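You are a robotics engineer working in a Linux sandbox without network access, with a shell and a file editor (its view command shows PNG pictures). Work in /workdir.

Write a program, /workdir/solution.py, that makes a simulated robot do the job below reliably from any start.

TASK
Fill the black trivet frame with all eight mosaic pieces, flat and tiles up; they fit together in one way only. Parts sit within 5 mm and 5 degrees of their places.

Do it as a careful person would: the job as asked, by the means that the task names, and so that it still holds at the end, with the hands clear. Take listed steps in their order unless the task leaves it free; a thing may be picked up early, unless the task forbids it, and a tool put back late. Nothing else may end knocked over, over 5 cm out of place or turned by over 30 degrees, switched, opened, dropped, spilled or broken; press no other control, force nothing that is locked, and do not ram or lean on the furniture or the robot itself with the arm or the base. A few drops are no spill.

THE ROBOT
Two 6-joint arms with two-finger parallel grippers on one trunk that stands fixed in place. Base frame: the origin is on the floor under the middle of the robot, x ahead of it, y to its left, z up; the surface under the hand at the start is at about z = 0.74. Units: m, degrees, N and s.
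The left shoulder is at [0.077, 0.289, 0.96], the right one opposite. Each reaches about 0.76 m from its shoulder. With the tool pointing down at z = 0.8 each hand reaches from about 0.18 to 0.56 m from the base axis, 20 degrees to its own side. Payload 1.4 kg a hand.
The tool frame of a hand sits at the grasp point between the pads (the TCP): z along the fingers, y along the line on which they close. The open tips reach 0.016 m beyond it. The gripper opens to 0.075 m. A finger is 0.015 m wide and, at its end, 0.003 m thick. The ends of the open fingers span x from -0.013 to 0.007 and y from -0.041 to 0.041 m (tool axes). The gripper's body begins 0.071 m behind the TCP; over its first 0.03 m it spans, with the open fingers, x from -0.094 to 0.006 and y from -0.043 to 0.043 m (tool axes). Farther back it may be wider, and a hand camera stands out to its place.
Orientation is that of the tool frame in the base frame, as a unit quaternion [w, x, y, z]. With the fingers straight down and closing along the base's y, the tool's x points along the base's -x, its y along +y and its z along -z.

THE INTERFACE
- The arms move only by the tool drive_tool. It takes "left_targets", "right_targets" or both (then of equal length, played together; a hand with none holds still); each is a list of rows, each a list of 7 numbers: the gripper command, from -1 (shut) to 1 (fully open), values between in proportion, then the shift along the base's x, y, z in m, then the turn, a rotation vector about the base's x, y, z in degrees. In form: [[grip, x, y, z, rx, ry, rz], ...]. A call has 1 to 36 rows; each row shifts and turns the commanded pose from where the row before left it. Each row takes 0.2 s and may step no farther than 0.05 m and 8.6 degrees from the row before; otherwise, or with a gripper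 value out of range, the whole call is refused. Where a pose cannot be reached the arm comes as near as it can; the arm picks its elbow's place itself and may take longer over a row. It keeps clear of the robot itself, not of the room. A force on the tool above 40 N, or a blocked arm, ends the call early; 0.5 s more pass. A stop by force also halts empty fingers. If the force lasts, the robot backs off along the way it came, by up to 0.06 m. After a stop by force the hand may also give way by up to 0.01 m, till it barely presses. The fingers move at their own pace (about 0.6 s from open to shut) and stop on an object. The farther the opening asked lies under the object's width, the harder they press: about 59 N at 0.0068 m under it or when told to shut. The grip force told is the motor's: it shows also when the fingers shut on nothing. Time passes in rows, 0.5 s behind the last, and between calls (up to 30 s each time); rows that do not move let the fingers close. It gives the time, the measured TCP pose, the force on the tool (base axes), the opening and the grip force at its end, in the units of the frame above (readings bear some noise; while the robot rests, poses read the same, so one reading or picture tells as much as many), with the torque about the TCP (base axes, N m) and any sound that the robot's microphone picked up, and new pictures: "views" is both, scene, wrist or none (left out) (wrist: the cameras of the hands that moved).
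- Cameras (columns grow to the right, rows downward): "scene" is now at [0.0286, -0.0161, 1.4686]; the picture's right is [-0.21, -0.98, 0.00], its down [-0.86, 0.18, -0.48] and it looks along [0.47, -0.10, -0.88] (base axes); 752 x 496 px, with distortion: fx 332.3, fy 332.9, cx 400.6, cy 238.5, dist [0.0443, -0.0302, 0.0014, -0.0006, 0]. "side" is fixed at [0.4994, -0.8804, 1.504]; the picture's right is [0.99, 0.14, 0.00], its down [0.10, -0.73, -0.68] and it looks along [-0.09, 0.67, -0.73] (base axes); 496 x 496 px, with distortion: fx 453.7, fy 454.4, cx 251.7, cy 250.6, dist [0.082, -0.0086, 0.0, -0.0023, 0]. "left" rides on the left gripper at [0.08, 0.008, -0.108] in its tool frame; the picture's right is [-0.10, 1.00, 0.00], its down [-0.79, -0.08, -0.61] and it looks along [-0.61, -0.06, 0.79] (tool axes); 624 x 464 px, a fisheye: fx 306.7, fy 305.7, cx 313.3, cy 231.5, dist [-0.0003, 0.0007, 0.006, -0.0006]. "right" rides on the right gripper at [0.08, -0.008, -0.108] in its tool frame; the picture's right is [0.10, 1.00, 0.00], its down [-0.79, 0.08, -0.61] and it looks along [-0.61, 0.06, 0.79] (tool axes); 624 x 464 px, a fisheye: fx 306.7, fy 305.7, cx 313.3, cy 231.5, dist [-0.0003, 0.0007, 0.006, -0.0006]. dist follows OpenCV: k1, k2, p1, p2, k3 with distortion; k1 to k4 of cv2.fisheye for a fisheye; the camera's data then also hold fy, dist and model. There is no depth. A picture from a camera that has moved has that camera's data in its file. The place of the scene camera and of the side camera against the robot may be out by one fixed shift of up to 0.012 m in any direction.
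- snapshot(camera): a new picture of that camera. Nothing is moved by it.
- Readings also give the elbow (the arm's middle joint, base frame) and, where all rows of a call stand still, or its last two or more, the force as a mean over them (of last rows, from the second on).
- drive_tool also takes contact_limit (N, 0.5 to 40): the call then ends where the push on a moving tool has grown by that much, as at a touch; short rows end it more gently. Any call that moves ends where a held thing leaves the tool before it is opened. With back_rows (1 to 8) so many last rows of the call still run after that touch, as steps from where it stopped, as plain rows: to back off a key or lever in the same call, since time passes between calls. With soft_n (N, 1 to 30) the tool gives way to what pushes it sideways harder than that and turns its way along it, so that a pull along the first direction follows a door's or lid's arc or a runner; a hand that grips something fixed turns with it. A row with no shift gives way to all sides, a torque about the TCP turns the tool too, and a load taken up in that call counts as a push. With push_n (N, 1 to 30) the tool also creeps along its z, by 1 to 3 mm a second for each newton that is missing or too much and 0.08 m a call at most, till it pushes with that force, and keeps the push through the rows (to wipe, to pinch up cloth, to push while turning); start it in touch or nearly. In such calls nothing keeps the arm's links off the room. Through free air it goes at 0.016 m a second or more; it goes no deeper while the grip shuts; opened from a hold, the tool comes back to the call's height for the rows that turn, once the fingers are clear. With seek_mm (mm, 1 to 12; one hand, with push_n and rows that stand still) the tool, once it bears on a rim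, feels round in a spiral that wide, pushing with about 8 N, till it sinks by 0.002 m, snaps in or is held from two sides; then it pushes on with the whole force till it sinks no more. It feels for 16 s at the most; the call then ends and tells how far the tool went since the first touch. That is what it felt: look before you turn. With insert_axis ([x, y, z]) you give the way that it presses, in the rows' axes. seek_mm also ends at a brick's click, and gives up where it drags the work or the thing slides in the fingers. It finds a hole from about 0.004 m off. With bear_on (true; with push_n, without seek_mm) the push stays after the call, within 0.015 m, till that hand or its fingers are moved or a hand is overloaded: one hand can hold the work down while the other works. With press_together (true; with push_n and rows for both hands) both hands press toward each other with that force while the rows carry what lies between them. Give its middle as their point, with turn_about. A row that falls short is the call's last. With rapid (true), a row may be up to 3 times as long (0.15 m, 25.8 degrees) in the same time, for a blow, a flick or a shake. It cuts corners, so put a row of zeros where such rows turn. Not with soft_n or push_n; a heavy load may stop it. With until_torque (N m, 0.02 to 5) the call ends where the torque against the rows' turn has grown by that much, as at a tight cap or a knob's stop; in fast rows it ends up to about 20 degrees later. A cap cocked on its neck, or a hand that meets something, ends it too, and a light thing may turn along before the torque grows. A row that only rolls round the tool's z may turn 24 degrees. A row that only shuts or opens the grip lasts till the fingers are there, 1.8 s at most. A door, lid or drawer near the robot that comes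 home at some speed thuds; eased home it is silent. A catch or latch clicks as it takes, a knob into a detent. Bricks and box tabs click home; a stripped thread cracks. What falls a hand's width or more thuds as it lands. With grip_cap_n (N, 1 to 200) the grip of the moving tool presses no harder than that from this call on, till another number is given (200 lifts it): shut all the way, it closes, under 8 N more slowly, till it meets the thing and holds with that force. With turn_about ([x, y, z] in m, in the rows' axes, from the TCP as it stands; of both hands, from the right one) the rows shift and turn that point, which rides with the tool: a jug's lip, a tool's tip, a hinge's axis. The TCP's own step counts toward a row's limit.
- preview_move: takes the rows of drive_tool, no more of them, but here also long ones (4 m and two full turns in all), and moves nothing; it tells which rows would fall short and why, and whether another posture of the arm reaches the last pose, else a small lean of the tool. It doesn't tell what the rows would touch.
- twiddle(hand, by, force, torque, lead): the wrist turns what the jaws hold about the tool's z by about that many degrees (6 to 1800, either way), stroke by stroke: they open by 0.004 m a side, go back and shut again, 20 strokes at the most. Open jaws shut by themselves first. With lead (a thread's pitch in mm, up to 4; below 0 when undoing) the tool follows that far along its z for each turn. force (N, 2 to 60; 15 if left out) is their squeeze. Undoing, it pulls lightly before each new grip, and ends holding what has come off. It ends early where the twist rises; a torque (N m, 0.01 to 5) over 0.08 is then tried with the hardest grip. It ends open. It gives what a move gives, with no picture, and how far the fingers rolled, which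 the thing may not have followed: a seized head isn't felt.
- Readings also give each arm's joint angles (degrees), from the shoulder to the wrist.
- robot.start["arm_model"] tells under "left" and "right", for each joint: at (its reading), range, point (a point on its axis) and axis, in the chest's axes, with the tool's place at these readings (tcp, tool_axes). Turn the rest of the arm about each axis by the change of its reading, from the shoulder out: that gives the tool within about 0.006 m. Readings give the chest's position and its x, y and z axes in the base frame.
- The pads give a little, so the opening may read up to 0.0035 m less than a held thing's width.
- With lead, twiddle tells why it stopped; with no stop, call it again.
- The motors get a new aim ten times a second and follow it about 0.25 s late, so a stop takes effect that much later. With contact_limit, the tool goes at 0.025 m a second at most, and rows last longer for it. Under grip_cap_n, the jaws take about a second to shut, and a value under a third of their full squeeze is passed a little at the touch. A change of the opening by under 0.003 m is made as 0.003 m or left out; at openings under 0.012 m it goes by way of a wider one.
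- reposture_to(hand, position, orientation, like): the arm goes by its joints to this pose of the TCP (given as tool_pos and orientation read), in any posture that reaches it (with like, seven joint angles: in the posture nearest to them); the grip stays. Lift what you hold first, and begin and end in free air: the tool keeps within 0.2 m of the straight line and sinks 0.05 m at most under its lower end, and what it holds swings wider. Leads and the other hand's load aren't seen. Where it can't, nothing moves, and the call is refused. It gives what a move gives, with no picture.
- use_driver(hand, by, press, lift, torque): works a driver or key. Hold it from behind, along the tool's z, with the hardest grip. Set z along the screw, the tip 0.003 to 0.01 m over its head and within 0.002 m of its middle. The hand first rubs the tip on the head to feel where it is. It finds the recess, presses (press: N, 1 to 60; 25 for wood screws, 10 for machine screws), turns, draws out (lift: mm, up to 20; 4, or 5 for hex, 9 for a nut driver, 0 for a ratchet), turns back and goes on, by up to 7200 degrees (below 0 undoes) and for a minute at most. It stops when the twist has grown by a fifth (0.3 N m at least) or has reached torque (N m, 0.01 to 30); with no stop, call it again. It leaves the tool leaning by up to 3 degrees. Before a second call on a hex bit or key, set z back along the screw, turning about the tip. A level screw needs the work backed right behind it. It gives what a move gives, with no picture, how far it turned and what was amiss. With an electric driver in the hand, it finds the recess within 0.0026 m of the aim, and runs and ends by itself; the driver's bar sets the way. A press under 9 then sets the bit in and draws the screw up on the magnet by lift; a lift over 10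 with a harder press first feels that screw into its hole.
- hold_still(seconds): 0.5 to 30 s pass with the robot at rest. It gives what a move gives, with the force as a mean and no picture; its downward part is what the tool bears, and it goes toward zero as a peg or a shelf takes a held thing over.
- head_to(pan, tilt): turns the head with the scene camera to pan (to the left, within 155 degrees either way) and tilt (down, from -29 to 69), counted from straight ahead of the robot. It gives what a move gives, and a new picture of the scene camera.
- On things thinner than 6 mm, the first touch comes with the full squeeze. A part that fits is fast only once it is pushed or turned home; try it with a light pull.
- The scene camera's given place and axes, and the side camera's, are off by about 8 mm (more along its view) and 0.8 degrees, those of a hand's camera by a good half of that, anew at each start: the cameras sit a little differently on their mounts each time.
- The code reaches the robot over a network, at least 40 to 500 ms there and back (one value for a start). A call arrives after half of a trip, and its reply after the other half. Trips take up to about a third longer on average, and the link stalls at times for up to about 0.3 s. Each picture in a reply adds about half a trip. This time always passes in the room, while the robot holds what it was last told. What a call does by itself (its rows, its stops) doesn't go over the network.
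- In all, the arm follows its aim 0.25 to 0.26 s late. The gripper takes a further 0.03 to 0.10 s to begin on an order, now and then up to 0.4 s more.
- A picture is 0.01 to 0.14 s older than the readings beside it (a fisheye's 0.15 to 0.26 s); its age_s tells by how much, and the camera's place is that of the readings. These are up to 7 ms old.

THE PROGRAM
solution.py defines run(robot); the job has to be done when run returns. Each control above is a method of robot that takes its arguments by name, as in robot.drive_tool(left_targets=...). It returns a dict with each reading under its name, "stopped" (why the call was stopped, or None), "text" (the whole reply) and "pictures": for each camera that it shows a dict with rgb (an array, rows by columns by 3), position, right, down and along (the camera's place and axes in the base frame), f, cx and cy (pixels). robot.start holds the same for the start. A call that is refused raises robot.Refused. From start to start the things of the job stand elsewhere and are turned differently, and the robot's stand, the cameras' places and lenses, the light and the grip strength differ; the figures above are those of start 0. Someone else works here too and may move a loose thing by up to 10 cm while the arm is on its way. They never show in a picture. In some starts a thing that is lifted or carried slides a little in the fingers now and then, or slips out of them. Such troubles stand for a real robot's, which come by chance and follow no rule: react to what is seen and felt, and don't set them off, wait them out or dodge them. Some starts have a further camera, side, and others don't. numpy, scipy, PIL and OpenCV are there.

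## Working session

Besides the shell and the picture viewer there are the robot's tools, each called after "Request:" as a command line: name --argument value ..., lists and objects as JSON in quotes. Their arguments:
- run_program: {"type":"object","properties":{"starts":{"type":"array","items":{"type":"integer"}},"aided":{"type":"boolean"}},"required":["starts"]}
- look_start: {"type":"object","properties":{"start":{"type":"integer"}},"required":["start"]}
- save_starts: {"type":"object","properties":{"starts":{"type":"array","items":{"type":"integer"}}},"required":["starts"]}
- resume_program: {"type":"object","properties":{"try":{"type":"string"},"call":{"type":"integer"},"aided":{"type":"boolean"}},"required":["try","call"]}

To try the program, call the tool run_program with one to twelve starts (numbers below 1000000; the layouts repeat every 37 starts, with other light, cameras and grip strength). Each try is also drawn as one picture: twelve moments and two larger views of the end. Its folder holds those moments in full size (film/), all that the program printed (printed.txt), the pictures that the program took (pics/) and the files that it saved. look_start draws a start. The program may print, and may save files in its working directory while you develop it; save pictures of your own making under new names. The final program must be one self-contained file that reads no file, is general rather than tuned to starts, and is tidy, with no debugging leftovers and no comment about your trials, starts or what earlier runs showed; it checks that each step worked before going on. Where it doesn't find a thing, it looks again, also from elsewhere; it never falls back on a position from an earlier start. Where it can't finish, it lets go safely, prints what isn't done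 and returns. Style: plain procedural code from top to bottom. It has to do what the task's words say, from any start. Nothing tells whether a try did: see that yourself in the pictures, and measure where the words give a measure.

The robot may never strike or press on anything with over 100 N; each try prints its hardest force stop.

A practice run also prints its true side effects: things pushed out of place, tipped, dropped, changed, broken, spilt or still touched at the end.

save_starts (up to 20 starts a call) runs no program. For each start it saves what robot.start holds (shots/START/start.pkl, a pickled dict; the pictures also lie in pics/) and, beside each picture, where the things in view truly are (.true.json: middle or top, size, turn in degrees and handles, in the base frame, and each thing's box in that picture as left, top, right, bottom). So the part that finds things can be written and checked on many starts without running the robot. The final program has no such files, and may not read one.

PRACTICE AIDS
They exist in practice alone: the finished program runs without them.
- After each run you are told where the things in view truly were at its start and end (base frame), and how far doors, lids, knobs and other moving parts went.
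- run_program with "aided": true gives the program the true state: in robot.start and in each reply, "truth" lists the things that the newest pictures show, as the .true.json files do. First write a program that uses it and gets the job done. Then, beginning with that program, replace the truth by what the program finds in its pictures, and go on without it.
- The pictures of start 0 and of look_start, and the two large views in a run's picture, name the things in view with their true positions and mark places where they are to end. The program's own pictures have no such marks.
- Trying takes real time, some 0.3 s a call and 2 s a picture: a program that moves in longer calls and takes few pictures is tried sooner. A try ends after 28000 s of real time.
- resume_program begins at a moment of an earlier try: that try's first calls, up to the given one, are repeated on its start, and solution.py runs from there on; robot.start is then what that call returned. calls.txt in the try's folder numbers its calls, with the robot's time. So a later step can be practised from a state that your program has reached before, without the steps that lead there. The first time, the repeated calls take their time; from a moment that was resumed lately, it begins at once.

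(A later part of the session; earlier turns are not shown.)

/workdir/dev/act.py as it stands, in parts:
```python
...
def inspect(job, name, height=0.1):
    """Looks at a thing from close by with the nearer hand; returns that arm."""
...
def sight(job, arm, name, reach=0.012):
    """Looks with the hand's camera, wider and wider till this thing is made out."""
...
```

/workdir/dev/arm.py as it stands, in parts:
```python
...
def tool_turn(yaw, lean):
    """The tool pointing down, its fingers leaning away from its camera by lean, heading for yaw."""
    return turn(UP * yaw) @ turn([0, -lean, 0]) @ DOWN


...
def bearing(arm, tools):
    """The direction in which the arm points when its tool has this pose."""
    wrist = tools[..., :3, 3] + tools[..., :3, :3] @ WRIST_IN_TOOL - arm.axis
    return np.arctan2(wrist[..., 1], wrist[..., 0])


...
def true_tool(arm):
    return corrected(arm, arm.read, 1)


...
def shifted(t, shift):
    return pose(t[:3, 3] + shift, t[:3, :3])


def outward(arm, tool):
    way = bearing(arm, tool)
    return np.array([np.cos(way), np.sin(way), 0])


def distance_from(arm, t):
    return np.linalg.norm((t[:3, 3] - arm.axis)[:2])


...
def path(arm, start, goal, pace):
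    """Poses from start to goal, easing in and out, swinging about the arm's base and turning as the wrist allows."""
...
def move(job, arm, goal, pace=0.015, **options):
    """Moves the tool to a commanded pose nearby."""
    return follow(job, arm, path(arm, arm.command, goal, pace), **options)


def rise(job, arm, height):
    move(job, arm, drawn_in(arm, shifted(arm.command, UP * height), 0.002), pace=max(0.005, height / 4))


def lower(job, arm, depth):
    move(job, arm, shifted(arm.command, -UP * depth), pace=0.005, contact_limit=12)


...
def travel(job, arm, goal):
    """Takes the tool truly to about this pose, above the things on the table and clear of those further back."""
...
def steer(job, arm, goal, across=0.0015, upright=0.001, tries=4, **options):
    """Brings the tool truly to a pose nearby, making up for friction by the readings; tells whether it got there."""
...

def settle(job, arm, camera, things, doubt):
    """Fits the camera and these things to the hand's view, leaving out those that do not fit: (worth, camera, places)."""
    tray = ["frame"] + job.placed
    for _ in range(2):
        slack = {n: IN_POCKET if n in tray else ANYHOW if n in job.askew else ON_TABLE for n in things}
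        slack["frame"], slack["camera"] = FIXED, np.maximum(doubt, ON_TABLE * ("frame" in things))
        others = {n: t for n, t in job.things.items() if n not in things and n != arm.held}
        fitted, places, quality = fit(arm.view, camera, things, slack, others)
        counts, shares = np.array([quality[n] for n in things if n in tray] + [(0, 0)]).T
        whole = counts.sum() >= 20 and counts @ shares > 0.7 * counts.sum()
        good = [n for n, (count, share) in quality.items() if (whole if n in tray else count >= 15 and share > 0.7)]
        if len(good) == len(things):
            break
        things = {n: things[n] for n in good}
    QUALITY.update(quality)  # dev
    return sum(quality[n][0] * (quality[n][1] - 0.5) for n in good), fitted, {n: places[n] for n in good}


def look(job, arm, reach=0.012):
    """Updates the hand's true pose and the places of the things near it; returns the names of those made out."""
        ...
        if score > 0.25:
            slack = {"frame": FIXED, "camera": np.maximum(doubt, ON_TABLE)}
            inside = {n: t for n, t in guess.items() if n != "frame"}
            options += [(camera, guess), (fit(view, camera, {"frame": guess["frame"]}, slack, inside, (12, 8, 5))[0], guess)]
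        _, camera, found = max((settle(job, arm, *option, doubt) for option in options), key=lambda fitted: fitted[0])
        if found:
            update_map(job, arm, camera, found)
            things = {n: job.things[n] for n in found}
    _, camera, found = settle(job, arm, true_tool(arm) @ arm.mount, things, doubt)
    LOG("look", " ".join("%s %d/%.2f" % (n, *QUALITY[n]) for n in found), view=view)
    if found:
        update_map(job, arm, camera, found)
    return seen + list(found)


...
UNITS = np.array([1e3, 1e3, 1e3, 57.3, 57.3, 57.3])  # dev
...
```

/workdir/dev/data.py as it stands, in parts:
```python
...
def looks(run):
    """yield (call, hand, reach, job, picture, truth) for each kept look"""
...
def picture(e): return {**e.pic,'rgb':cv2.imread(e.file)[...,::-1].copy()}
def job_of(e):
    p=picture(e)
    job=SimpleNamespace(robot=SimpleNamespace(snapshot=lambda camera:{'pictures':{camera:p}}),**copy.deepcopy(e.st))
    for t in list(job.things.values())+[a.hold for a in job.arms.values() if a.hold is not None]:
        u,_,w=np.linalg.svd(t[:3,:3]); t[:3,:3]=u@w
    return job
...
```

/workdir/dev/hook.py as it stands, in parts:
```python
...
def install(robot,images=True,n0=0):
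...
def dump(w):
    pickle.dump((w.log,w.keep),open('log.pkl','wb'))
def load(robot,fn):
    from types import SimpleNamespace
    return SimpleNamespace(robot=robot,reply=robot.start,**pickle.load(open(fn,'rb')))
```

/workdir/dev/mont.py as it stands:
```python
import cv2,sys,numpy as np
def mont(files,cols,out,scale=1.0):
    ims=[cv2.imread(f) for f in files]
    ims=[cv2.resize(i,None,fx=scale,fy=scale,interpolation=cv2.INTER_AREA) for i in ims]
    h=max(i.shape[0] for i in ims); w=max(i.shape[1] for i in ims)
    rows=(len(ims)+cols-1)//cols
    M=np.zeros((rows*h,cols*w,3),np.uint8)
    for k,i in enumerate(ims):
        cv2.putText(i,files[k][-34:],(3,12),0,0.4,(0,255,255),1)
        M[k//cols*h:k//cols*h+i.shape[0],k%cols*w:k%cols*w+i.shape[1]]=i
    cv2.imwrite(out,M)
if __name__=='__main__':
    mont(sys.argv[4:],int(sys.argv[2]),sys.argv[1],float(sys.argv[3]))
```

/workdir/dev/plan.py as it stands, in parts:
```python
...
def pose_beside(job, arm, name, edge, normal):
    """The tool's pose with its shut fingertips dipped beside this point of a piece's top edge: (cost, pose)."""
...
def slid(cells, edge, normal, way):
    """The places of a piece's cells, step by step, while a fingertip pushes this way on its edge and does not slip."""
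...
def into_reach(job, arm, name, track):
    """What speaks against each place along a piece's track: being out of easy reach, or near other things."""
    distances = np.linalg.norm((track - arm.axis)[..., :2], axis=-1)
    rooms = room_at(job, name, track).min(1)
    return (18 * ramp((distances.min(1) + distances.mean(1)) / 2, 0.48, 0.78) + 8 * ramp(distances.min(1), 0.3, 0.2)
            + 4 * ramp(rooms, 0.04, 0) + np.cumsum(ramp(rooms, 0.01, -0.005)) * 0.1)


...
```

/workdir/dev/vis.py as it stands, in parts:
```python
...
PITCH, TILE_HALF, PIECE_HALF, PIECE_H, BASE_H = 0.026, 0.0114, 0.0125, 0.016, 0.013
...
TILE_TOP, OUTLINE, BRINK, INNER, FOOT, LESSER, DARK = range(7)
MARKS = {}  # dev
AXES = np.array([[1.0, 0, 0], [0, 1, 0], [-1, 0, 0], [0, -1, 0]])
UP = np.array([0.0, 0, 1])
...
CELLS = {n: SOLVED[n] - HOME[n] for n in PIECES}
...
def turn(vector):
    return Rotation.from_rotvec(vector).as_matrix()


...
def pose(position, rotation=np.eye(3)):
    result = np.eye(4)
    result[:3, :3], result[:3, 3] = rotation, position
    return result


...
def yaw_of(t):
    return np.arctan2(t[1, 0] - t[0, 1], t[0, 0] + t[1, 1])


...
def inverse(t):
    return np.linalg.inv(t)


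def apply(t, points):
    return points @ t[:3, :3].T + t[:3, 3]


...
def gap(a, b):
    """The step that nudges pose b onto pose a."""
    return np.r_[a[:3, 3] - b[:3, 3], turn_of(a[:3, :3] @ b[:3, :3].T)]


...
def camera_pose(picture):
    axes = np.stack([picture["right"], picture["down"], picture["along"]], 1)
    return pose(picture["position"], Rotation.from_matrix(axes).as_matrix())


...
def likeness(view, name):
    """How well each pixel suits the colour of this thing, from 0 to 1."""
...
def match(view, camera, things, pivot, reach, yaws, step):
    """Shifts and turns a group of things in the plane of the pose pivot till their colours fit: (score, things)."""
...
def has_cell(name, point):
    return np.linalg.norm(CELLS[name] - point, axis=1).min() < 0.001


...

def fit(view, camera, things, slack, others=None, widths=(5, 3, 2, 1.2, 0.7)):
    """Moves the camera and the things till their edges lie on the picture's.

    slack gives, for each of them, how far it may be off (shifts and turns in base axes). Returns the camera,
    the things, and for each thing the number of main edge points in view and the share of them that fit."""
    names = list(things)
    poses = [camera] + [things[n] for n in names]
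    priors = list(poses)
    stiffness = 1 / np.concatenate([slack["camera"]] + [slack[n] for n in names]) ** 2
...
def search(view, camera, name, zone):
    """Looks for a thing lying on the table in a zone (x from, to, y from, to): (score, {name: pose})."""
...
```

Request:
run_program --starts '[28,36]' --aided true

```text
start 28: the program ran to its end; ended at 150 s after 62 calls; force stops 0; side effects: none; picture: runs/018_start28/film.png
truly, at the start (base frame, m): trivet frame middle [0.417, -0.308, 0.747], turned -82.0 degrees; mosaic piece middle [0.57, -0.411, 0.748], turned -90.0 degrees; mosaic piece middle [0.686, 0.049, 0.748], turned -121.0 degrees; mosaic piece middle [0.475, -0.646, 0.748], turned 178.0 degrees; mosaic piece middle [0.381, -0.116, 0.748], turned 145.0 degrees; mosaic piece middle [0.572, -0.283, 0.748], turned -17.0 degrees; mosaic piece middle [0.464, 0.165, 0.748], turned 140.0 degrees; mosaic piece middle [0.752, -0.545, 0.748], turned -147.0 degrees; mosaic piece middle [0.519, -0.071, 0.748], turned -15.0 degrees
truly, at the end (base frame, m): trivet frame middle [0.417, -0.308, 0.747], turned -82.0 degrees; mosaic piece middle [0.57, -0.411, 0.748], turned -90.0 degrees; mosaic piece middle [0.686, 0.049, 0.748], turned -121.0 degrees; mosaic piece middle [0.475, -0.646, 0.748], turned 178.0 degrees; mosaic piece middle [0.381, -0.116, 0.748], turned 145.0 degrees; mosaic piece middle [0.572, -0.283, 0.748], turned -17.0 degrees; mosaic piece middle [0.464, 0.165, 0.748], turned 140.0 degrees; mosaic piece middle [0.759, -0.548, 0.748], turned -147.0 degrees; mosaic piece middle [0.519, -0.071, 0.748], turned -15.0 degrees; leaflet middle [0.771, -0.24, 0.873], turned 90.0 degrees
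truly, parts that move: gift carton left top flap turns from 90 (shut) to 0 (open) degrees: 0 at the start, 0 to 0 on the way, 0 at the end; gift carton front top flap turns from 90 (shut) to 0 (open) degrees: 0 at the start, 0 to 0 on the way, 0 at the end; gift carton left wall turns from 90 (shut) to 0 (open) degrees: 2 at the start, 2 to 2 on the way, 2 at the end

start 36: the program ran to its end; ended at 76 s after 28 calls; force stops 0; side effects: none; picture: runs/018_start36/film.png
truly, at the start (base frame, m): trivet frame middle [0.542, -0.248, 0.747], turned 78.0 degrees; mosaic piece middle [0.456, -0.506, 0.748], turned -159.0 degrees; mosaic piece middle [0.595, 0.0, 0.748], turned 21.0 degrees; mosaic piece middle [0.437, -0.665, 0.748], turned -97.0 degrees; mosaic piece middle [0.373, -0.313, 0.748], turned 159.0 degrees; mosaic piece middle [0.557, -0.452, 0.748], turned -39.0 degrees; mosaic piece middle [0.556, 0.117, 0.748], turned 27.0 degrees; mosaic piece middle [0.668, -0.62, 0.748], turned -96.0 degrees; mosaic piece middle [0.434, 0.035, 0.748], turned 54.0 degrees
truly, at the end (base frame, m): trivet frame middle [0.542, -0.248, 0.747], turned 78.0 degrees; mosaic piece middle [0.456, -0.506, 0.748], turned -159.0 degrees; mosaic piece middle [0.595, 0.0, 0.748], turned 21.0 degrees; mosaic piece middle [0.437, -0.665, 0.748], turned -97.0 degrees; mosaic piece middle [0.373, -0.313, 0.748], turned 159.0 degrees; mosaic piece middle [0.557, -0.452, 0.748], turned -39.0 degrees; mosaic piece middle [0.556, 0.117, 0.748], turned 27.0 degrees; mosaic piece middle [0.654, -0.67, 0.748], turned -132.0 degrees; mosaic piece middle [0.434, 0.035, 0.748], turned 54.0 degrees; label feeder middle [0.969, -0.53, 0.777], turned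 90.0 degrees; leaflet middle [0.771, -0.24, 0.873], turned 90.0 degrees; coffee gift box middle [1.11, -0.505, 0.775], turned 94.0 degrees
truly, parts that move: gift carton left wall turns from 90 (shut) to 0 (open) degrees: 2 at the start, 2 to 2 on the way, 2 at the end; gift carton left top flap turns from 90 (shut) to 0 (open) degrees: 0 at the start, 0 to 0 on the way, 0 at the end
```

```bash
cd /workdir; for s in 28 36; do echo == $s; cat runs/018_start$s/out.txt | grep -v 'survey\|mount\|^    \|^  File' | cut -c1-220; done
```

```text
== 28
[17] quarter [15.2 16.9 15.6 17.1]
orange [ 72.9 -51.8] -145.99999999999997 0.7036039507696846
[19] look yellow 31/1.00 orange 60/0.98
[22] look orange 60/0.98
[24]   push orange at [-0.7 -0.  -0.3 -0.4  0.3  0.1] by [5.9 3.8 0. ] tool z [ 66.1 -25.1 -70.7]
[25]   pushed [ 6.5  4.   2.3 -0.4 -0.4  0.3]
[27] look orange 60/0.96
orange [ 75.8 -54.6] -148.3796802678543 0.7397832123035752
[29] look yellow 28/0.99 orange 60/1.00
[31] look orange 60/0.97
[35]   push orange at [-0.4 -0.6 -0.4  0.   0.1 -0. ] by [6.1 3.5 0. ] tool z [ 66.3 -24.6 -70.7]
[36]   pushed [ 5.4  3.9  0.2 -0.1 -0.1  0.3]
[38] look orange 60/0.98
orange [ 76.1 -54.2] -150.70071405331512 0.7422475669065117
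[40] look yellow 29/1.00 orange 60/1.00
[42] look yellow 27/1.00 orange 60/1.00
[45]   push orange at [ 0.4 -0.1 -0.5 -0.1  0.1  0.2] by [ 3.3 -6.1  0. ] tool z [ 66.9 -22.9 -70.7]
[46]   pushed [ 4.2 -5.3  2.2  0.  -0.5  0. ]
[48] look yellow 25/1.00 orange 60/1.00
orange [ 75.7 -54.9] -149.6961764277455 0.7401725492096511
[50] look yellow 27/1.00 orange 60/1.00
[52] look yellow 24/1.00 orange 60/1.00
[55]   push orange at [ 0.1 -0.5  1.1 -0.3  0.2 -0.1] by [ 3.5 -6.   0. ] tool z [ 66.7 -23.3 -70.7]
[56]   pushed [ 5.  -6.2  0.8  0.3 -0.3  0.2]
[58] look yellow 23/1.00 orange 60/1.00
white [69.7  2.7] -124.00000000000003 0.6929119440427692
[62] look red 60/0.98 white 48/1.00
[62] plan white left 23 lean 40 cost 10.7 [0.4 0. ]
white [68.5  4.4] -123.07747269591145 0.6753593094005982
[62] plan white left 23 lean 40 cost 10.7 [0.4 0. ]
== 36
[7] quarter [16.8 18.9 15.8 17.4]
orange [ 67.7 -62.7] -94.00000000000001 0.698119789147966
[9] look blue 40/0.99 grey 60/0.95
[10] look orange 60/0.99 blue 37/0.96 grey 60/0.92
[13] look orange 60/0.90
[15]   push orange at [-0.6  1.2 -0.3  0.1  0.2 -0. ] by [-22.9 -92.2   0. ] tool z [ 64.4 -29.3 -70.7]
[16]   pushed [-20.9 -92.6   5.9   0.1  -1.2  -0.4]
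[18] look orange 60/0.99
orange [ 65.4 -68. ] -125.49484860896642 0.704421630080086
[21] look orange 60/0.97 blue 41/0.96 grey 35/0.98
[23] look blue 21/0.91
[24] look orange 60/0.95 blue 22/0.86
[27] look 
[28] look 
[28] askew orange 0.39 heights [18.9 22.6 11.1 14.9  7.2]
Traceback (most recent call last):
arm.Trouble: lost sight of orange
```

```bash
cd /workdir/dev; cat > t14.py <<'E'
from act import *
from data import *
import sys,pickle
np.set_printoptions(precision=2,suppress=True,linewidth=200)
run,n,name=sys.argv[1],int(sys.argv[2]),sys.argv[3]
e=[e for e in looks(run) if e.n==n][0]; job=job_of(e); arm=job.arms[e.hand]
job.ground=np.ones((200,300),np.float32)
place=job.things[name]; out=outward(arm,pose(place[:3,3],DOWN))
print(np.linalg.norm((apply(place,CELLS[name])-arm.axis)[:,:2],axis=1)*100,'error',arm.error*UNITS)
c0=into_reach(job,arm,name,apply(place,CELLS[name])[None])[0]
for i,cell in enumerate(CELLS[name]):
  for side in AXES:
    if has_cell(name, cell + PITCH * side): continue
    edge, normal = apply(place, cell + PIECE_HALF * side + PIECE_H * UP), turn(UP * yaw_of(place)) @ side
    aw,tool=pose_beside(job,arm,name,edge,normal); g=[]
    for slant in np.radians(np.arange(-40, 41, 10)):
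        tr=slid(apply(place, CELLS[name]), edge, normal, turn(UP * slant) @ -normal)
        g.append('%d/%.1f'%(2*len(tr),(c0-into_reach(job,arm,name,tr)).max()) if len(tr) else '-')
    print(i,'n.out %.2f'%(normal@out),'r %.3f'%distance_from(arm,pose(edge)),'awk %.1f'%aw,*g)
E
python t14.py 018_start28 22 orange;python t14.py 018_start36 13 orange; python mont.py /tmp/m.png 2 0.8 ../runs/018_start36/dbg/0013.jpg ../runs/018_start36/dbg/0027.jpg
```

```text
[71.86 69.78 75.5  73.43 77.08] error [ 0.    0.   -0.05 -1.13 -0.05  3.17]
0 n.out -0.63 r 0.711 awk 1.5 22/-0.1 44/-0.1 82/-0.1 90/-0.1 90/-0.1 76/-0.1 50/-0.1 32/-0.0 18/-0.0
0 n.out 0.78 r 0.729 awk inf - - - 38/0.5 26/0.6 16/0.4 6/0.2 - -
1 n.out -0.63 r 0.690 awk 1.3 - - - - 54/-0.1 40/-0.1 26/-0.1 14/-0.0 4/-0.0
1 n.out 0.63 r 0.705 awk 4.6 - - - - 8/0.2 18/0.3 28/0.2 - -
1 n.out -0.78 r 0.688 awk 1.4 18/-0.0 32/-0.1 46/-0.1 64/-0.1 86/-0.1 90/-0.1 90/-0.1 84/-0.1 8/-0.1
2 n.out -0.63 r 0.748 awk inf - - 6/-0.1 16/-0.0 26/-0.0 38/-0.0 - - -
2 n.out 0.78 r 0.765 awk inf 18/0.4 32/0.9 50/1.7 76/2.9 90/4.4 90/4.6 82/3.5 44/2.0 22/1.0
3 n.out 0.63 r 0.742 awk inf - 14/0.6 30/1.1 50/1.4 80/1.7 90/1.7 90/1.5 20/0.2 -
3 n.out -0.78 r 0.724 awk 1.9 - 20/-0.1 90/-0.1 90/-0.1 80/-0.1 50/-0.1 30/-0.1 14/-0.1 -
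4 n.out 0.78 r 0.781 awk inf 4/0.0 14/0.2 26/0.5 40/0.9 54/1.4 - - - -
4 n.out 0.63 r 0.779 awk inf 8/0.4 84/4.2 90/4.7 90/3.9 86/2.6 64/1.6 46/0.9 32/0.4 18/0.2
4 n.out -0.78 r 0.761 awk inf - - 28/-0.0 18/-0.0 8/-0.1 - - - -
[70.88 68.56 72.17 69.79 71.19] error [  0.     0.   -17.76   1.23   5.99   1.44]
0 n.out 0.38 r 0.714 awk 2.0 22/-0.0 44/0.0 82/0.9 90/1.2 90/1.3 76/1.4 50/1.3 32/1.1 18/0.7
0 n.out 0.92 r 0.720 awk 4.1 - - - 38/1.9 26/1.3 16/0.7 6/0.3 - -
1 n.out 0.38 r 0.691 awk 1.4 - - - - 54/0.3 40/0.5 26/0.5 14/0.3 4/0.1
1 n.out -0.38 r 0.680 awk 1.0 - - - - 8/-0.0 18/-0.1 28/-0.1 - -
1 n.out -0.92 r 0.674 awk 1.2 18/-0.1 32/-0.1 46/-0.1 64/-0.1 86/-0.1 90/-0.1 90/-0.1 84/-0.1 8/-0.1
2 n.out 0.38 r 0.727 awk 2.2 - - 6/-0.0 16/-0.0 26/0.1 38/0.8 - - -
2 n.out 0.92 r 0.733 awk inf 18/0.4 32/1.0 50/2.0 76/3.2 90/3.9 90/4.4 82/4.2 44/2.1 22/1.0
3 n.out -0.38 r 0.693 awk 1.1 - 14/-0.0 30/-0.0 50/-0.1 80/-0.1 90/-0.1 90/-0.1 20/-0.1 -
3 n.out -0.92 r 0.686 awk 1.3 - 20/-0.1 90/-0.1 90/-0.1 80/-0.1 50/-0.1 30/-0.1 14/-0.0 -
4 n.out 0.92 r 0.724 awk 3.4 4/0.0 14/0.0 26/0.2 40/0.6 54/1.0 - - - -
4 n.out -0.38 r 0.707 awk 1.2 8/-0.0 84/-0.0 90/0.2 90/0.8 86/0.7 64/0.4 46/0.2 32/0.1 18/0.0
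4 n.out -0.92 r 0.700 awk 1.4 - - 28/-0.0 18/-0.0 8/-0.0 - - - -
```

View /tmp/m.png

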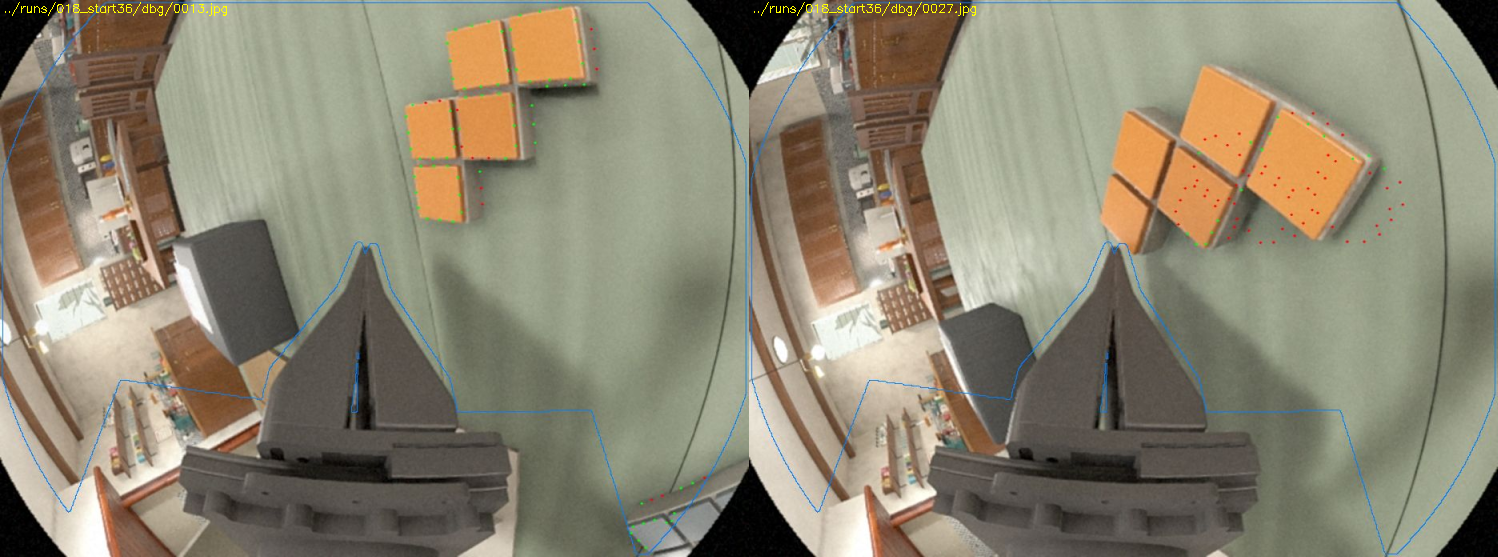

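```bash
cd /workdir/dev; python - <<'E'
def rep(a,b):
    global s
    assert s.count(a)==1,(s.count(a),a)
    s=s.replace(a,b)
s=open('arm.py').read()
rep('def settle(job, arm, camera, things, doubt):','def settle(job, arm, camera, things, doubt, coarse=()):')
rep('''        fitted, places, quality = fit(arm.view, camera, things, slack, others)
''','''        fitted, places, quality = fit(arm.view, camera, things, slack, others, coarse + WIDTHS)
''')
rep('''    _, camera, found = settle(job, arm, true_tool(arm) @ arm.mount, things, doubt)
''','''    starts = [()] if "frame" in things or moved < 0.2 else [(), (14, 14, 9, 9)]
    _, camera, found = max((settle(job, arm, true_tool(arm) @ arm.mount, things, doubt, coarse) for coarse in starts),
                           key=lambda fitted: fitted[0])
''')
open('arm.py','w').write(s)
s=open('vis.py').read()
rep('widths=(5, 3, 2, 1.2, 0.7)):','widths=WIDTHS):')
rep('MARKS = {}','WIDTHS = (5, 3, 2, 1.2, 0.7)\nMARKS = {}')
open('vis.py','w').write(s)
E
cat > t15.py <<'E'
from act import *
from data import *
import sys,arm as A
np.set_printoptions(precision=1,suppress=True,linewidth=200)
A.LOG=lambda *a,**k:print('   ',*a)
for e in looks(sys.argv[1]):
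    if e.n in map(int,sys.argv[2:]):
        job=job_of(e); a=job.arms[e.hand]; e0=a.error.copy(); print(e.n,look(job,a,e.reach),e0*UNITS,'->',a.error*UNITS)
E
python t15.py 018_start36 9 10 13 18 21 23 24 27 28
cat > ../solution.py <<'E'
import sys; sys.path.insert(0,'/workdir/dev')
import hook, traceback, act
from act import *
def run(robot):
    sys.stdout=open("out.txt","w",buffering=1); robot=hook.install(robot,n0=7)
    job=hook.load(robot,'/workdir/runs/014_start28/state_7.pkl')
    try:
        name='orange'; arm=inspect(job,name)
        for depth,o in ((0.006,0.018),(0.010,0.016)):
            def goal():
                tops=apply(job.things[name],CELLS[name]+UP*PIECE_H); c=tops[np.linalg.norm((tops-arm.axis)[:,:2],axis=1).argmin()]
                way=np.arctan2(*(c-arm.axis)[[1,0]]); R=turn(UP*way)@turn([0,-np.radians(46),0])@tool_turn(np.radians(-90),0)
                s=np.sign(R[2,1]); p=c-.007*np.array([np.cos(way),np.sin(way),0])
                return pose(p-R@[.001,s*o/2,.016],R)
            arm.opening=o
            for h in(.06,.025):
                travel(job,arm,shifted(goal(),UP*h)); sight(job,arm,name,.03)
            g=goal(); p0=job.things[name][:2,3].copy()
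            steer(job,arm,shifted(g,UP*.006),across=.002,contact_limit=14)
            lower(job,arm,.006+depth); print('pressed',gap(true_tool(arm),g)*UNITS,arm.width); job.robot.snapshot(camera='right')
            for k in range(2):
                move(job,arm,shifted(arm.command,-0.015*outward(arm,arm.command)),pace=.006)
                print(gap(true_tool(arm),g)*UNITS)
            rise(job,arm,.05)
            sight(job,arm,name,.05)
            print(depth,'moved',(job.things[name][:2,3]-p0)*1e3)
    except Exception: traceback.print_exc(file=sys.stdout)
    hook.dump(robot)
E
```

```text
    look blue 40/0.99 grey 60/0.95
9 ['blue', 'grey'] [0. 0. 0. 0. 0. 0.] -> [  0.    0.  -24.8   1.1   6.7   1.4]
    look orange 60/0.99 blue 37/0.96 grey 60/0.92
10 ['orange', 'blue', 'grey'] [  0.    0.  -24.8   1.1   6.7   1.4] -> [  0.    0.  -17.8   1.2   6.    1.4]
    look orange 60/0.90
13 ['orange'] [  0.    0.  -17.8   1.2   6.    1.4] -> [  0.    0.  -13.8   1.4   3.8   2. ]
    look orange 60/0.98
18 ['orange'] [  0.    0.  -13.8   1.4   3.8   2. ] -> [  0.    0.  -15.6   1.4   3.8   5.7]
    look orange 60/0.97 blue 41/0.96 grey 35/0.98
21 ['orange', 'blue', 'grey'] [  0.    0.  -15.6   1.4   3.8   5.7] -> [  0.    0.  -24.2   1.3   6.3   1.7]
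    look blue 21/0.91
23 ['blue'] [  0.    0.  -24.2   1.3   6.3   1.7] -> [  0.    0.  -16.5   0.6   4.8   2.8]
    look orange 60/0.95 blue 22/0.86
24 ['orange', 'blue'] [  0.    0.  -16.5   0.6   4.8   2.8] -> [  0.    0.  -11.    0.9   4.    0.4]
    look 
27 [] [  0.    0.  -11.    0.9   4.    0.4] -> [  0.    0.  -11.    0.9   4.    0.4]
    look 
28 [] [  0.    0.  -11.    0.9   4.    0.4] -> [  0.    0.  -11.    0.9   4.    0.4]
```

Request:
resume_program --try "runs/014_start28" --call 7 --aided true

```text
start 28: the program ran to its end; ended at 57 s after 25 calls; force stops 0; side effects: none; picture: runs/019_start28/film.png
truly, at the start (base frame, m): trivet frame middle [0.417, -0.308, 0.747], turned -82.0 degrees; mosaic piece middle [0.57, -0.411, 0.748], turned -90.0 degrees; mosaic piece middle [0.686, 0.049, 0.748], turned -121.0 degrees; mosaic piece middle [0.475, -0.646, 0.748], turned 178.0 degrees; mosaic piece middle [0.381, -0.116, 0.748], turned 145.0 degrees; mosaic piece middle [0.572, -0.283, 0.748], turned -17.0 degrees; mosaic piece middle [0.464, 0.165, 0.748], turned 140.0 degrees; mosaic piece middle [0.752, -0.545, 0.748], turned -147.0 degrees; mosaic piece middle [0.519, -0.071, 0.748], turned -15.0 degrees
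truly, at the end (base frame, m): trivet frame middle [0.417, -0.308, 0.747], turned -82.0 degrees; mosaic piece middle [0.57, -0.411, 0.748], turned -90.0 degrees; mosaic piece middle [0.686, 0.049, 0.748], turned -121.0 degrees; mosaic piece middle [0.475, -0.646, 0.748], turned 178.0 degrees; mosaic piece middle [0.381, -0.116, 0.748], turned 145.0 degrees; mosaic piece middle [0.572, -0.283, 0.748], turned -17.0 degrees; mosaic piece middle [0.464, 0.165, 0.748], turned 140.0 degrees; mosaic piece middle [0.754, -0.546, 0.748], turned -148.0 degrees; mosaic piece middle [0.519, -0.071, 0.748], turned -15.0 degrees; leaflet middle [0.771, -0.24, 0.873], turned 90.0 degrees; label feeder middle [0.969, -0.53, 0.777], turned 90.0 degrees; gift carton left top flap middle [0.995, -0.35, 0.748], turned to 0.0 degrees (shut 90.0, open 0.0); gift carton front top flap middle [0.991, -0.315, 0.742], turned to 0.0 degrees (shut 90.0, open 0.0); coffee gift box middle [1.11, -0.505, 0.775], turned 94.0 degrees; gift carton left wall middle [1.08, -0.35, 0.748], turned to 2.0 degrees (shut 90.0, open 0.0)
truly, parts that move: gift carton left top flap turns from 90 (shut) to 0 (open) degrees: 0 at the start, 0 to 0 on the way, 0 at the end; gift carton front top flap turns from 90 (shut) to 0 (open) degrees: 0 at the start, 0 to 0 on the way, 0 at the end; gift carton left wall turns from 90 (shut) to 0 (open) degrees: 2 at the start, 2 to 2 on the way, 2 at the end
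```

```bash
cd /workdir; cat runs/019_start28/out.txt | cut -c1-200
```

```text
[9] look yellow 31/1.00 orange 60/1.00
[11] look orange 60/0.97
[13] look orange 57/0.98
pressed [ 1.6  0.7 -2.1 -0.3 -0.5  0.2] 0.0181
[-8.4  4.9 -1.8 -0.4 -1.6  0.1]
[-22.2  10.8  -2.2  -0.4  -1.8  -0.1]
[21] look orange 60/0.96
0.006 moved [1.1 0.2]
[23] look orange 60/0.97
[25] look orange 57/0.99
pressed [ 4.1 -0.5 -2.6 -0.3 -1.   0.2] 0.0151
[-7.7  4.5 -4.  -0.7 -1.9  0.1]
[-22.6  10.8  -4.1  -0.6  -1.9   0. ]
[32] look orange 59/1.00
0.01 moved [ 2.5 -2.3]
```

```bash
cd /workdir; sed -i 's/((0.006,0.018),(0.010,0.016))/((0.006,0.0125),(0.010,0.0125))/; s/p=c-.007/p=c-.0105/' solution.py; cd dev; cat > t16.py <<'E'
from act import *
from data import *
import sys,arm as A
np.set_printoptions(precision=1,suppress=True,linewidth=200)
e=[e for e in looks('018_start36') if e.n==27][0]; job=job_of(e); a=job.arms[e.hand]; look(job,a); n='orange'
print(gap(a.read,a.sighted)*UNITS, job.things[n][:3,3]*100,np.degrees(yaw_of(job.things[n])), a.read[:3,3]*100)
cam=true_tool(a)@a.mount
print(match(a.view,cam,{n:job.things[n]},job.things[n],.012,np.radians(np.arange(-9,10,3)),.0015)[0])
for dz in (0.02,0.01,0,-.01,-.02):
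    c=shifted(cam,UP*dz); x,y=job.things[n][:2,3]; s,f=search(a.view,c,n,(x-.16,x+.16,y-.16,y+.16)); 
    c2,f2,q=fit(a.view,c,f,{'camera':FIXED+[0,0,.009,.03,.03,0],n:ON_TABLE},widths=(9,9)+WIDTHS)
    print(dz,'%.2f'%s,f[n][:2,3]*100,np.degrees(yaw_of(f[n])),q,gap(c2,cam)*UNITS)
cv2.imwrite('/tmp/m.png',likeness(a.view,n)*255)
E
python t16.py
```

```text
[  86.1   43.5   -7.1  113.2  -77.8 -111.6] [ 64.9 -67.5  74. ] -129.8737488595518 [ 69.7 -65.5  81. ]
0.5318591060985218
0.02 0.78 [ 67.2 -68.7] -176.00000000000003 {'orange': (60, 0.18867243466075906)} [ 0.  -0.  10.8  0.5  3.   0. ]
0.01 0.66 [ 74.8 -67.6] -82.00000000000003 {'orange': (44, 0.255849445742692)} [  0.   -0.  -10.2  -0.1   3.1   0. ]
0 0.74 [ 73.6 -67.4] -84.00000000000003 {'orange': (48, 0.3638141298377111)} [  0.    0.  -18.1   0.4   2.   -0. ]
-0.01 0.67 [ 68.7 -68.3] -128.00000000000003 {'orange': (59, 0.9784605230315256)} [  0.   -0.  -28.4   1.7   2.1  -0. ]
-0.02 0.86 [ 67.4 -68.2] -132.00000000000003 {'orange': (59, 0.9779528485726838)} [  0.   -0.  -28.5   1.7   2.1  -0. ][ WARN:0@1.040] global loadsave.cpp:1063 imwrite_ Unsupported depth image for selected encoder is fallbacked to CV_8U.
```

Request:
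resume_program --try "runs/014_start28" --call 7 --aided true

```text
start 28: the program ran to its end; ended at 60 s after 28 calls; force stops 0; side effects: none; picture: runs/020_start28/film.png
truly, at the start (base frame, m): trivet frame middle [0.417, -0.308, 0.747], turned -82.0 degrees; mosaic piece middle [0.57, -0.411, 0.748], turned -90.0 degrees; mosaic piece middle [0.686, 0.049, 0.748], turned -121.0 degrees; mosaic piece middle [0.475, -0.646, 0.748], turned 178.0 degrees; mosaic piece middle [0.381, -0.116, 0.748], turned 145.0 degrees; mosaic piece middle [0.572, -0.283, 0.748], turned -17.0 degrees; mosaic piece middle [0.464, 0.165, 0.748], turned 140.0 degrees; mosaic piece middle [0.752, -0.545, 0.748], turned -147.0 degrees; mosaic piece middle [0.519, -0.071, 0.748], turned -15.0 degrees
truly, at the end (base frame, m): trivet frame middle [0.417, -0.308, 0.747], turned -82.0 degrees; mosaic piece middle [0.57, -0.411, 0.748], turned -90.0 degrees; mosaic piece middle [0.686, 0.049, 0.748], turned -121.0 degrees; mosaic piece middle [0.475, -0.646, 0.748], turned 178.0 degrees; mosaic piece middle [0.381, -0.116, 0.748], turned 145.0 degrees; mosaic piece middle [0.572, -0.283, 0.748], turned -17.0 degrees; mosaic piece middle [0.464, 0.165, 0.748], turned 140.0 degrees; mosaic piece middle [0.752, -0.545, 0.748], turned -147.0 degrees; mosaic piece middle [0.519, -0.071, 0.748], turned -15.0 degrees; leaflet middle [0.771, -0.24, 0.873], turned 90.0 degrees; label feeder middle [0.969, -0.53, 0.777], turned 90.0 degrees; gift carton left top flap middle [0.995, -0.35, 0.748], turned to 0.0 degrees (shut 90.0, open 0.0); gift carton front top flap middle [0.991, -0.315, 0.742], turned to 0.0 degrees (shut 90.0, open 0.0); coffee gift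 box middle [1.11, -0.505, 0.775], turned 94.0 degrees
truly, parts that move: gift carton left top flap turns from 90 (shut) to 0 (open) degrees: 0 at the start, 0 to 0 on the way, 0 at the end; gift carton front top flap turns from 90 (shut) to 0 (open) degrees: 0 at the start, 0 to 0 on the way, 0 at the end; gift carton left wall turns from 90 (shut) to 0 (open) degrees: 2 at the start, 2 to 2 on the way, 2 at the end
```

```bash
cd /workdir; cat runs/020_start28/out.txt | cut -c1-200
```

```text
[9] look yellow 30/1.00 orange 60/1.00
[11] look orange 60/0.97
[13] look orange 56/0.98
pressed [ 4.1 -1.3 -2.6 -0.3 -0.9  0.1] 0.013
[-10.4   5.6  -6.    0.2  -0.9   0. ]
[-23.4  12.3  -6.3   0.2  -0.9   0. ]
[22] look orange 60/0.94
0.006 moved [ 1.5 -1.1]
[24] look orange 60/0.96
[26] look orange 56/0.99
   !call 30 drive_tool stopped in row 3 (right hand): the force on the tool changed by as much as was asked; the commanded pose now l []
pressed [-0.8 -0.3  0.6  0.2  0.4 -0.2] 0.0122
[-15.5   6.6  -1.3   0.3   0.9  -0.2]
[-28.6  12.9  -1.2   0.3   0.9  -0.2]
[35] look orange 60/0.97
0.01 moved [ 0.4 -0.5]
```

```bash
cd /workdir/dev; python - <<'E'
import pickle,numpy as np
log,keep=pickle.load(open('../runs/018_start36/log.pkl','rb'))
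for i,(k,kw,r) in enumerate(log,1):
    if k=='drive_tool' and 'right_targets' in kw and i>6: print(i,len(kw['right_targets']),r['right_tool_pos'],r['right_joint angles'],r['right_ft_force'],r['stopped'])
    if k=='snapshot' and i>6: p=r['pictures']['right']; print('     snap',i,p['position'],p.get('age_s'))
E
python mont.py /tmp/m.png 2 0.8 ../runs/018_start36/dbg/0021.jpg ../runs/018_start36/dbg/0024.jpg  ../runs/018_start36/dbg/0018.jpg ../runs/018_start36/dbg/0028.jpg
```

```text
8 17 [0.5754, -0.572, 0.8394] [-27.9, 66.7, 0.0, 34.8, 51.9, 89.9, 0.3] [-11.0, 6.3, -0.9] None
     snap 9 [ 0.4648 -0.5216  0.9008] 0.232
     snap 10 [ 0.4646 -0.5215  0.901 ] 0.239
11 36 [0.6995, -0.5772, 0.8089] [-18.4, 73.9, 0.0, 46.7, 8.7, 96.3, -85.4] [-5.9, 2.4, 0.2] None
12 1 [0.7007, -0.5776, 0.8109] [-18.4, 73.9, 0.0, 46.3, 8.8, 96.3, -85.4] [-8.2, 3.1, 1.3] None
     snap 13 [ 0.5945 -0.6132  0.8854] 0.233
14 2 [0.6907, -0.5751, 0.7902] [-18.3, 74.3, 0.0, 48.8, 8.4, 96.8, -85.4] [6.3, -1.8, -0.5] None
15 4 [0.6906, -0.5749, 0.7756] [-18.3, 76.2, 0.0, 48.2, 7.1, 96.8, -85.4] [5.2, -1.4, 1.3] None
16 26 [0.6703, -0.6687, 0.7818] [-27.6, 82.7, 0.0, 34.3, 13.2, 90.0, -91.3] [-9.3, 6.1, 3.0] None
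17 8 [0.6676, -0.6681, 0.8173] [-27.7, 78.1, 0.0, 34.9, 18.1, 90.0, -91.4] [-1.6, 1.2, -1.4] None
     snap 18 [ 0.5643 -0.7031  0.896 ] 0.24
19 36 [0.5437, -0.6105, 0.8582] [-31.8, 57.6, 0.0, 49.0, 43.9, 94.4, 4.8] [-7.7, 4.3, -0.7] None
20 2 [0.5632, -0.6225, 0.8626] [-31.8, 66.4, 0.0, 31.5, 51.5, 94.4, 4.8] [-8.8, 6.5, -0.4] None
     snap 21 [ 0.4598 -0.5493  0.9123] 0.234
22 35 [0.6111, -0.6983, 0.8171] [-39.8, 71.0, 0.0, 44.7, 21.1, 89.1, 86.4] [-7.5, 6.4, 0.4] None
     snap 23 [ 0.5961 -0.5843  0.8883] 0.24
     snap 24 [ 0.5961 -0.5843  0.8883] 0.224
25 36 [0.4634, -0.5586, 0.8182] [-29.4, 70.9, 0.0, 30.5, 78.4, 99.2, -1.2] [2.5, -1.0, -2.0] None
26 36 [0.6972, -0.6548, 0.81] [-24.4, 82.8, 0.0, 34.2, 4.6, 95.4, -87.4] [-11.4, 5.4, 3.8] None
     snap 27 [ 0.5804 -0.6772  0.8707] 0.225
     snap 28 [ 0.5801 -0.6773  0.8705] 0.233
```

View /tmp/m.png

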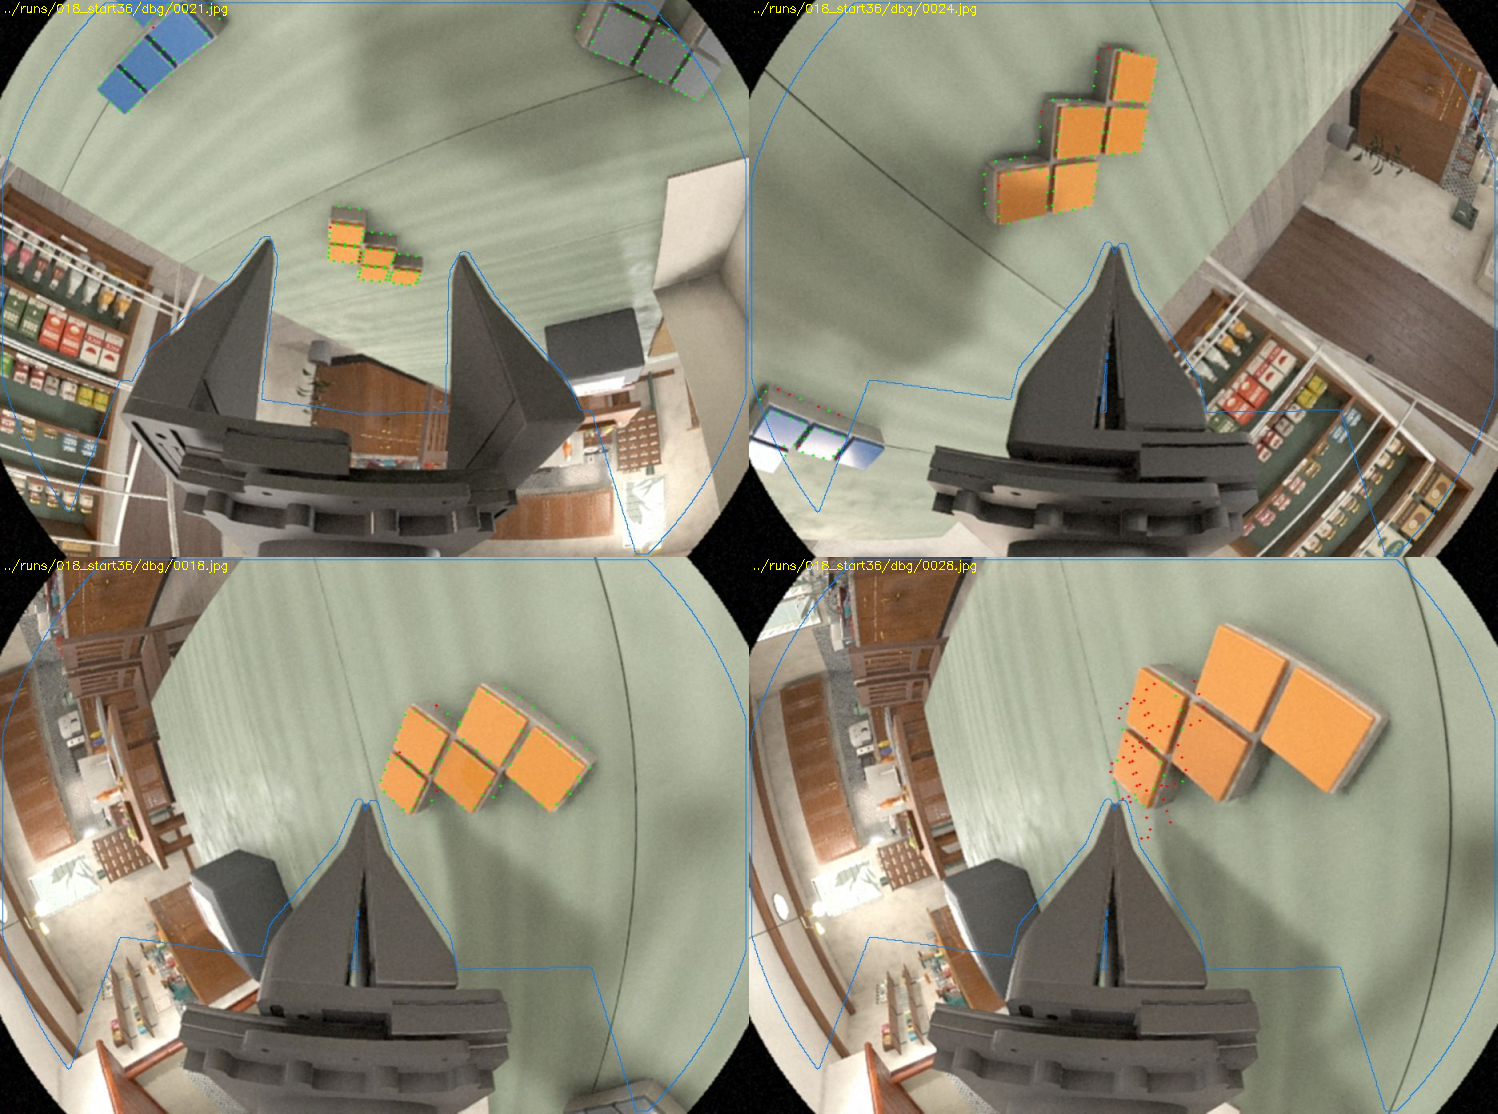

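```bash
cd /workdir/dev; cat > t16.py <<'E'
from act import *
from data import *
import sys,arm as A
np.set_printoptions(precision=1,suppress=True,linewidth=200)
for e in looks('018_start36'):
    job=job_of(e); a=job.arms[e.hand]; look(job,a); n='orange'
    cam=a.read@a.mount; best=None
    for dz in (0,-.015,-.03):
        c=shifted(cam,UP*dz); x,y=job.things[n][:2,3]; s,f=search(a.view,c,n,(x-.16,x+.16,y-.16,y+.16)); 
        c2,f2,q=fit(a.view,c,f,{'camera':FIXED+[0,0,.02,.1,.1,0],n:ON_TABLE},widths=(9,9)+WIDTHS)
        if best is None or q[n][1]>best[0]: best=(q[n][1],c2)
    g=gap(best[1]@inverse(a.mount),a.read); R=turn(UP*bearing(a,a.read))
    print(e.n,'%.2f'%best[0],'cam z read %.4f fit %.4f'%(cam[2,3],best[1][2,3]),'tool dz %.1f'%(g[2]*1e3),'rot',g[3:]@R*57.3,'| map',a.error*UNITS, 'mount',gap(a.mount,inverse(a.read)@camera_pose(e.pic))*UNITS)
E
python t16.py
```

```text
9 0.99 cam z read 0.8973 fit 0.8837 tool dz -26.8 rot [1.2 6.4 0. ] | map [  0.    0.  -24.8   1.1   6.6   1.4] mount [ 2.8  3.7  2.5 -0.  -0.1 -0. ]
10 0.99 cam z read 0.8973 fit 0.8894 tool dz -18.6 rot [1.3 5.2 0. ] | map [  0.    0.  -17.8   1.2   6.    1.4] mount [ 2.6  3.7  2.8 -0.  -0.2 -0. ]
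13 0.91 cam z read 0.8812 fit 0.8711 tool dz -13.9 rot [1.5 3.6 0. ] | map [  0.    0.  -13.8   1.4   3.8   2. ] mount [ 4.7  3.8  1.9 -0.1  0.2 -0.2]
18 0.98 cam z read 0.8916 fit 0.8782 tool dz -15.6 rot [1.7 3.6 0. ] | map [  0.    0.  -13.8   1.4   3.8   2. ] mount [ 4.6  4.3  1.8 -0.   0.3 -0.1]
21 0.86 cam z read 0.9112 fit 0.8944 tool dz -28.0 rot [1.9 5.  0. ] | map [  0.    0.  -24.2   1.3   6.4   1.7] mount [ 0.6  3.6  0.9 -0.1 -0.6 -0.1]
23 0.99 cam z read 0.8896 fit 0.8858 tool dz -11.1 rot [1.9 3.4 0. ] | map [  0.    0.  -16.5   0.6   4.8   2.8] mount [ 3.6  4.2  2.  -0.1  0.2 -0. ]
24 1.00 cam z read 0.8896 fit 0.8859 tool dz -11.1 rot [1.9 3.4 0. ] | map [  0.    0.  -11.    0.9   4.    0.4] mount [ 3.6  4.2  2.  -0.1  0.2 -0. ]
27 0.96 cam z read 0.8697 fit 0.8357 tool dz -42.7 rot [ 1.6  6.6 -0. ] | map [  0.    0.  -11.    0.9   4.    0.4] mount [ 4.8  0.7  0.9  0.9  0.2 -0.1]
28 0.96 cam z read 0.8697 fit 0.8415 tool dz -36.9 rot [ 1.6  6.6 -0. ] | map [  0.    0.  -11.    0.9   4.    0.4] mount [ 4.6  0.4  1.   1.   0.2 -0.1]
```

```bash
cd /workdir/dev; cat > t17.py <<'E'
from act import *
from data import *
import sys
for run in sys.argv[1:]:
    L=looks(run)
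    for a,b in zip(L,L[1:]):
        if b.n==a.n+1:
            A,B=[cv2.cvtColor(picture(e)['rgb'],cv2.COLOR_RGB2GRAY) for e in(a,b)]
            p=cv2.goodFeaturesToTrack(A[:200],80,.01,8); q,st,_=cv2.calcOpticalFlowPyrLK(A,B,p,None)
            d=(q-p)[st>0]; print(run,a.n,b.n,'flow median',np.median(d,0).round(2),'rms',np.median(np.linalg.norm(d,axis=1)).round(2))
E
python t17.py 018_start36 013_start0 013_start11 014_start28 014_start32 017_start28 017_start36
```

```text
018_start36 9 10 flow median [ -0.14 -13.58] rms 13.92
018_start36 23 24 flow median [-0.07 -0.01] rms 0.11
018_start36 27 28 flow median [ 0.44 -0.13] rms 0.54
013_start0 137 138 flow median [ 0.03 -0.02] rms 0.21
013_start0 138 139 flow median [0.03 0.01] rms 0.1
013_start11 182 183 flow median [-0.21 -0.38] rms 1.03
013_start11 183 184 flow median [0.09 0.07] rms 0.48
014_start28 16 17 flow median [-0.03  0.  ] rms 0.18
014_start32 14 15 flow median [-0.05 -0.04] rms 0.08
017_start28 24 25 flow median [-0.02  0.58] rms 0.84
017_start36 9 10 flow median [  0.67 -19.51] rms 21.33
017_start36 12 13 flow median [  3.02 -34.01] rms 35.22
```

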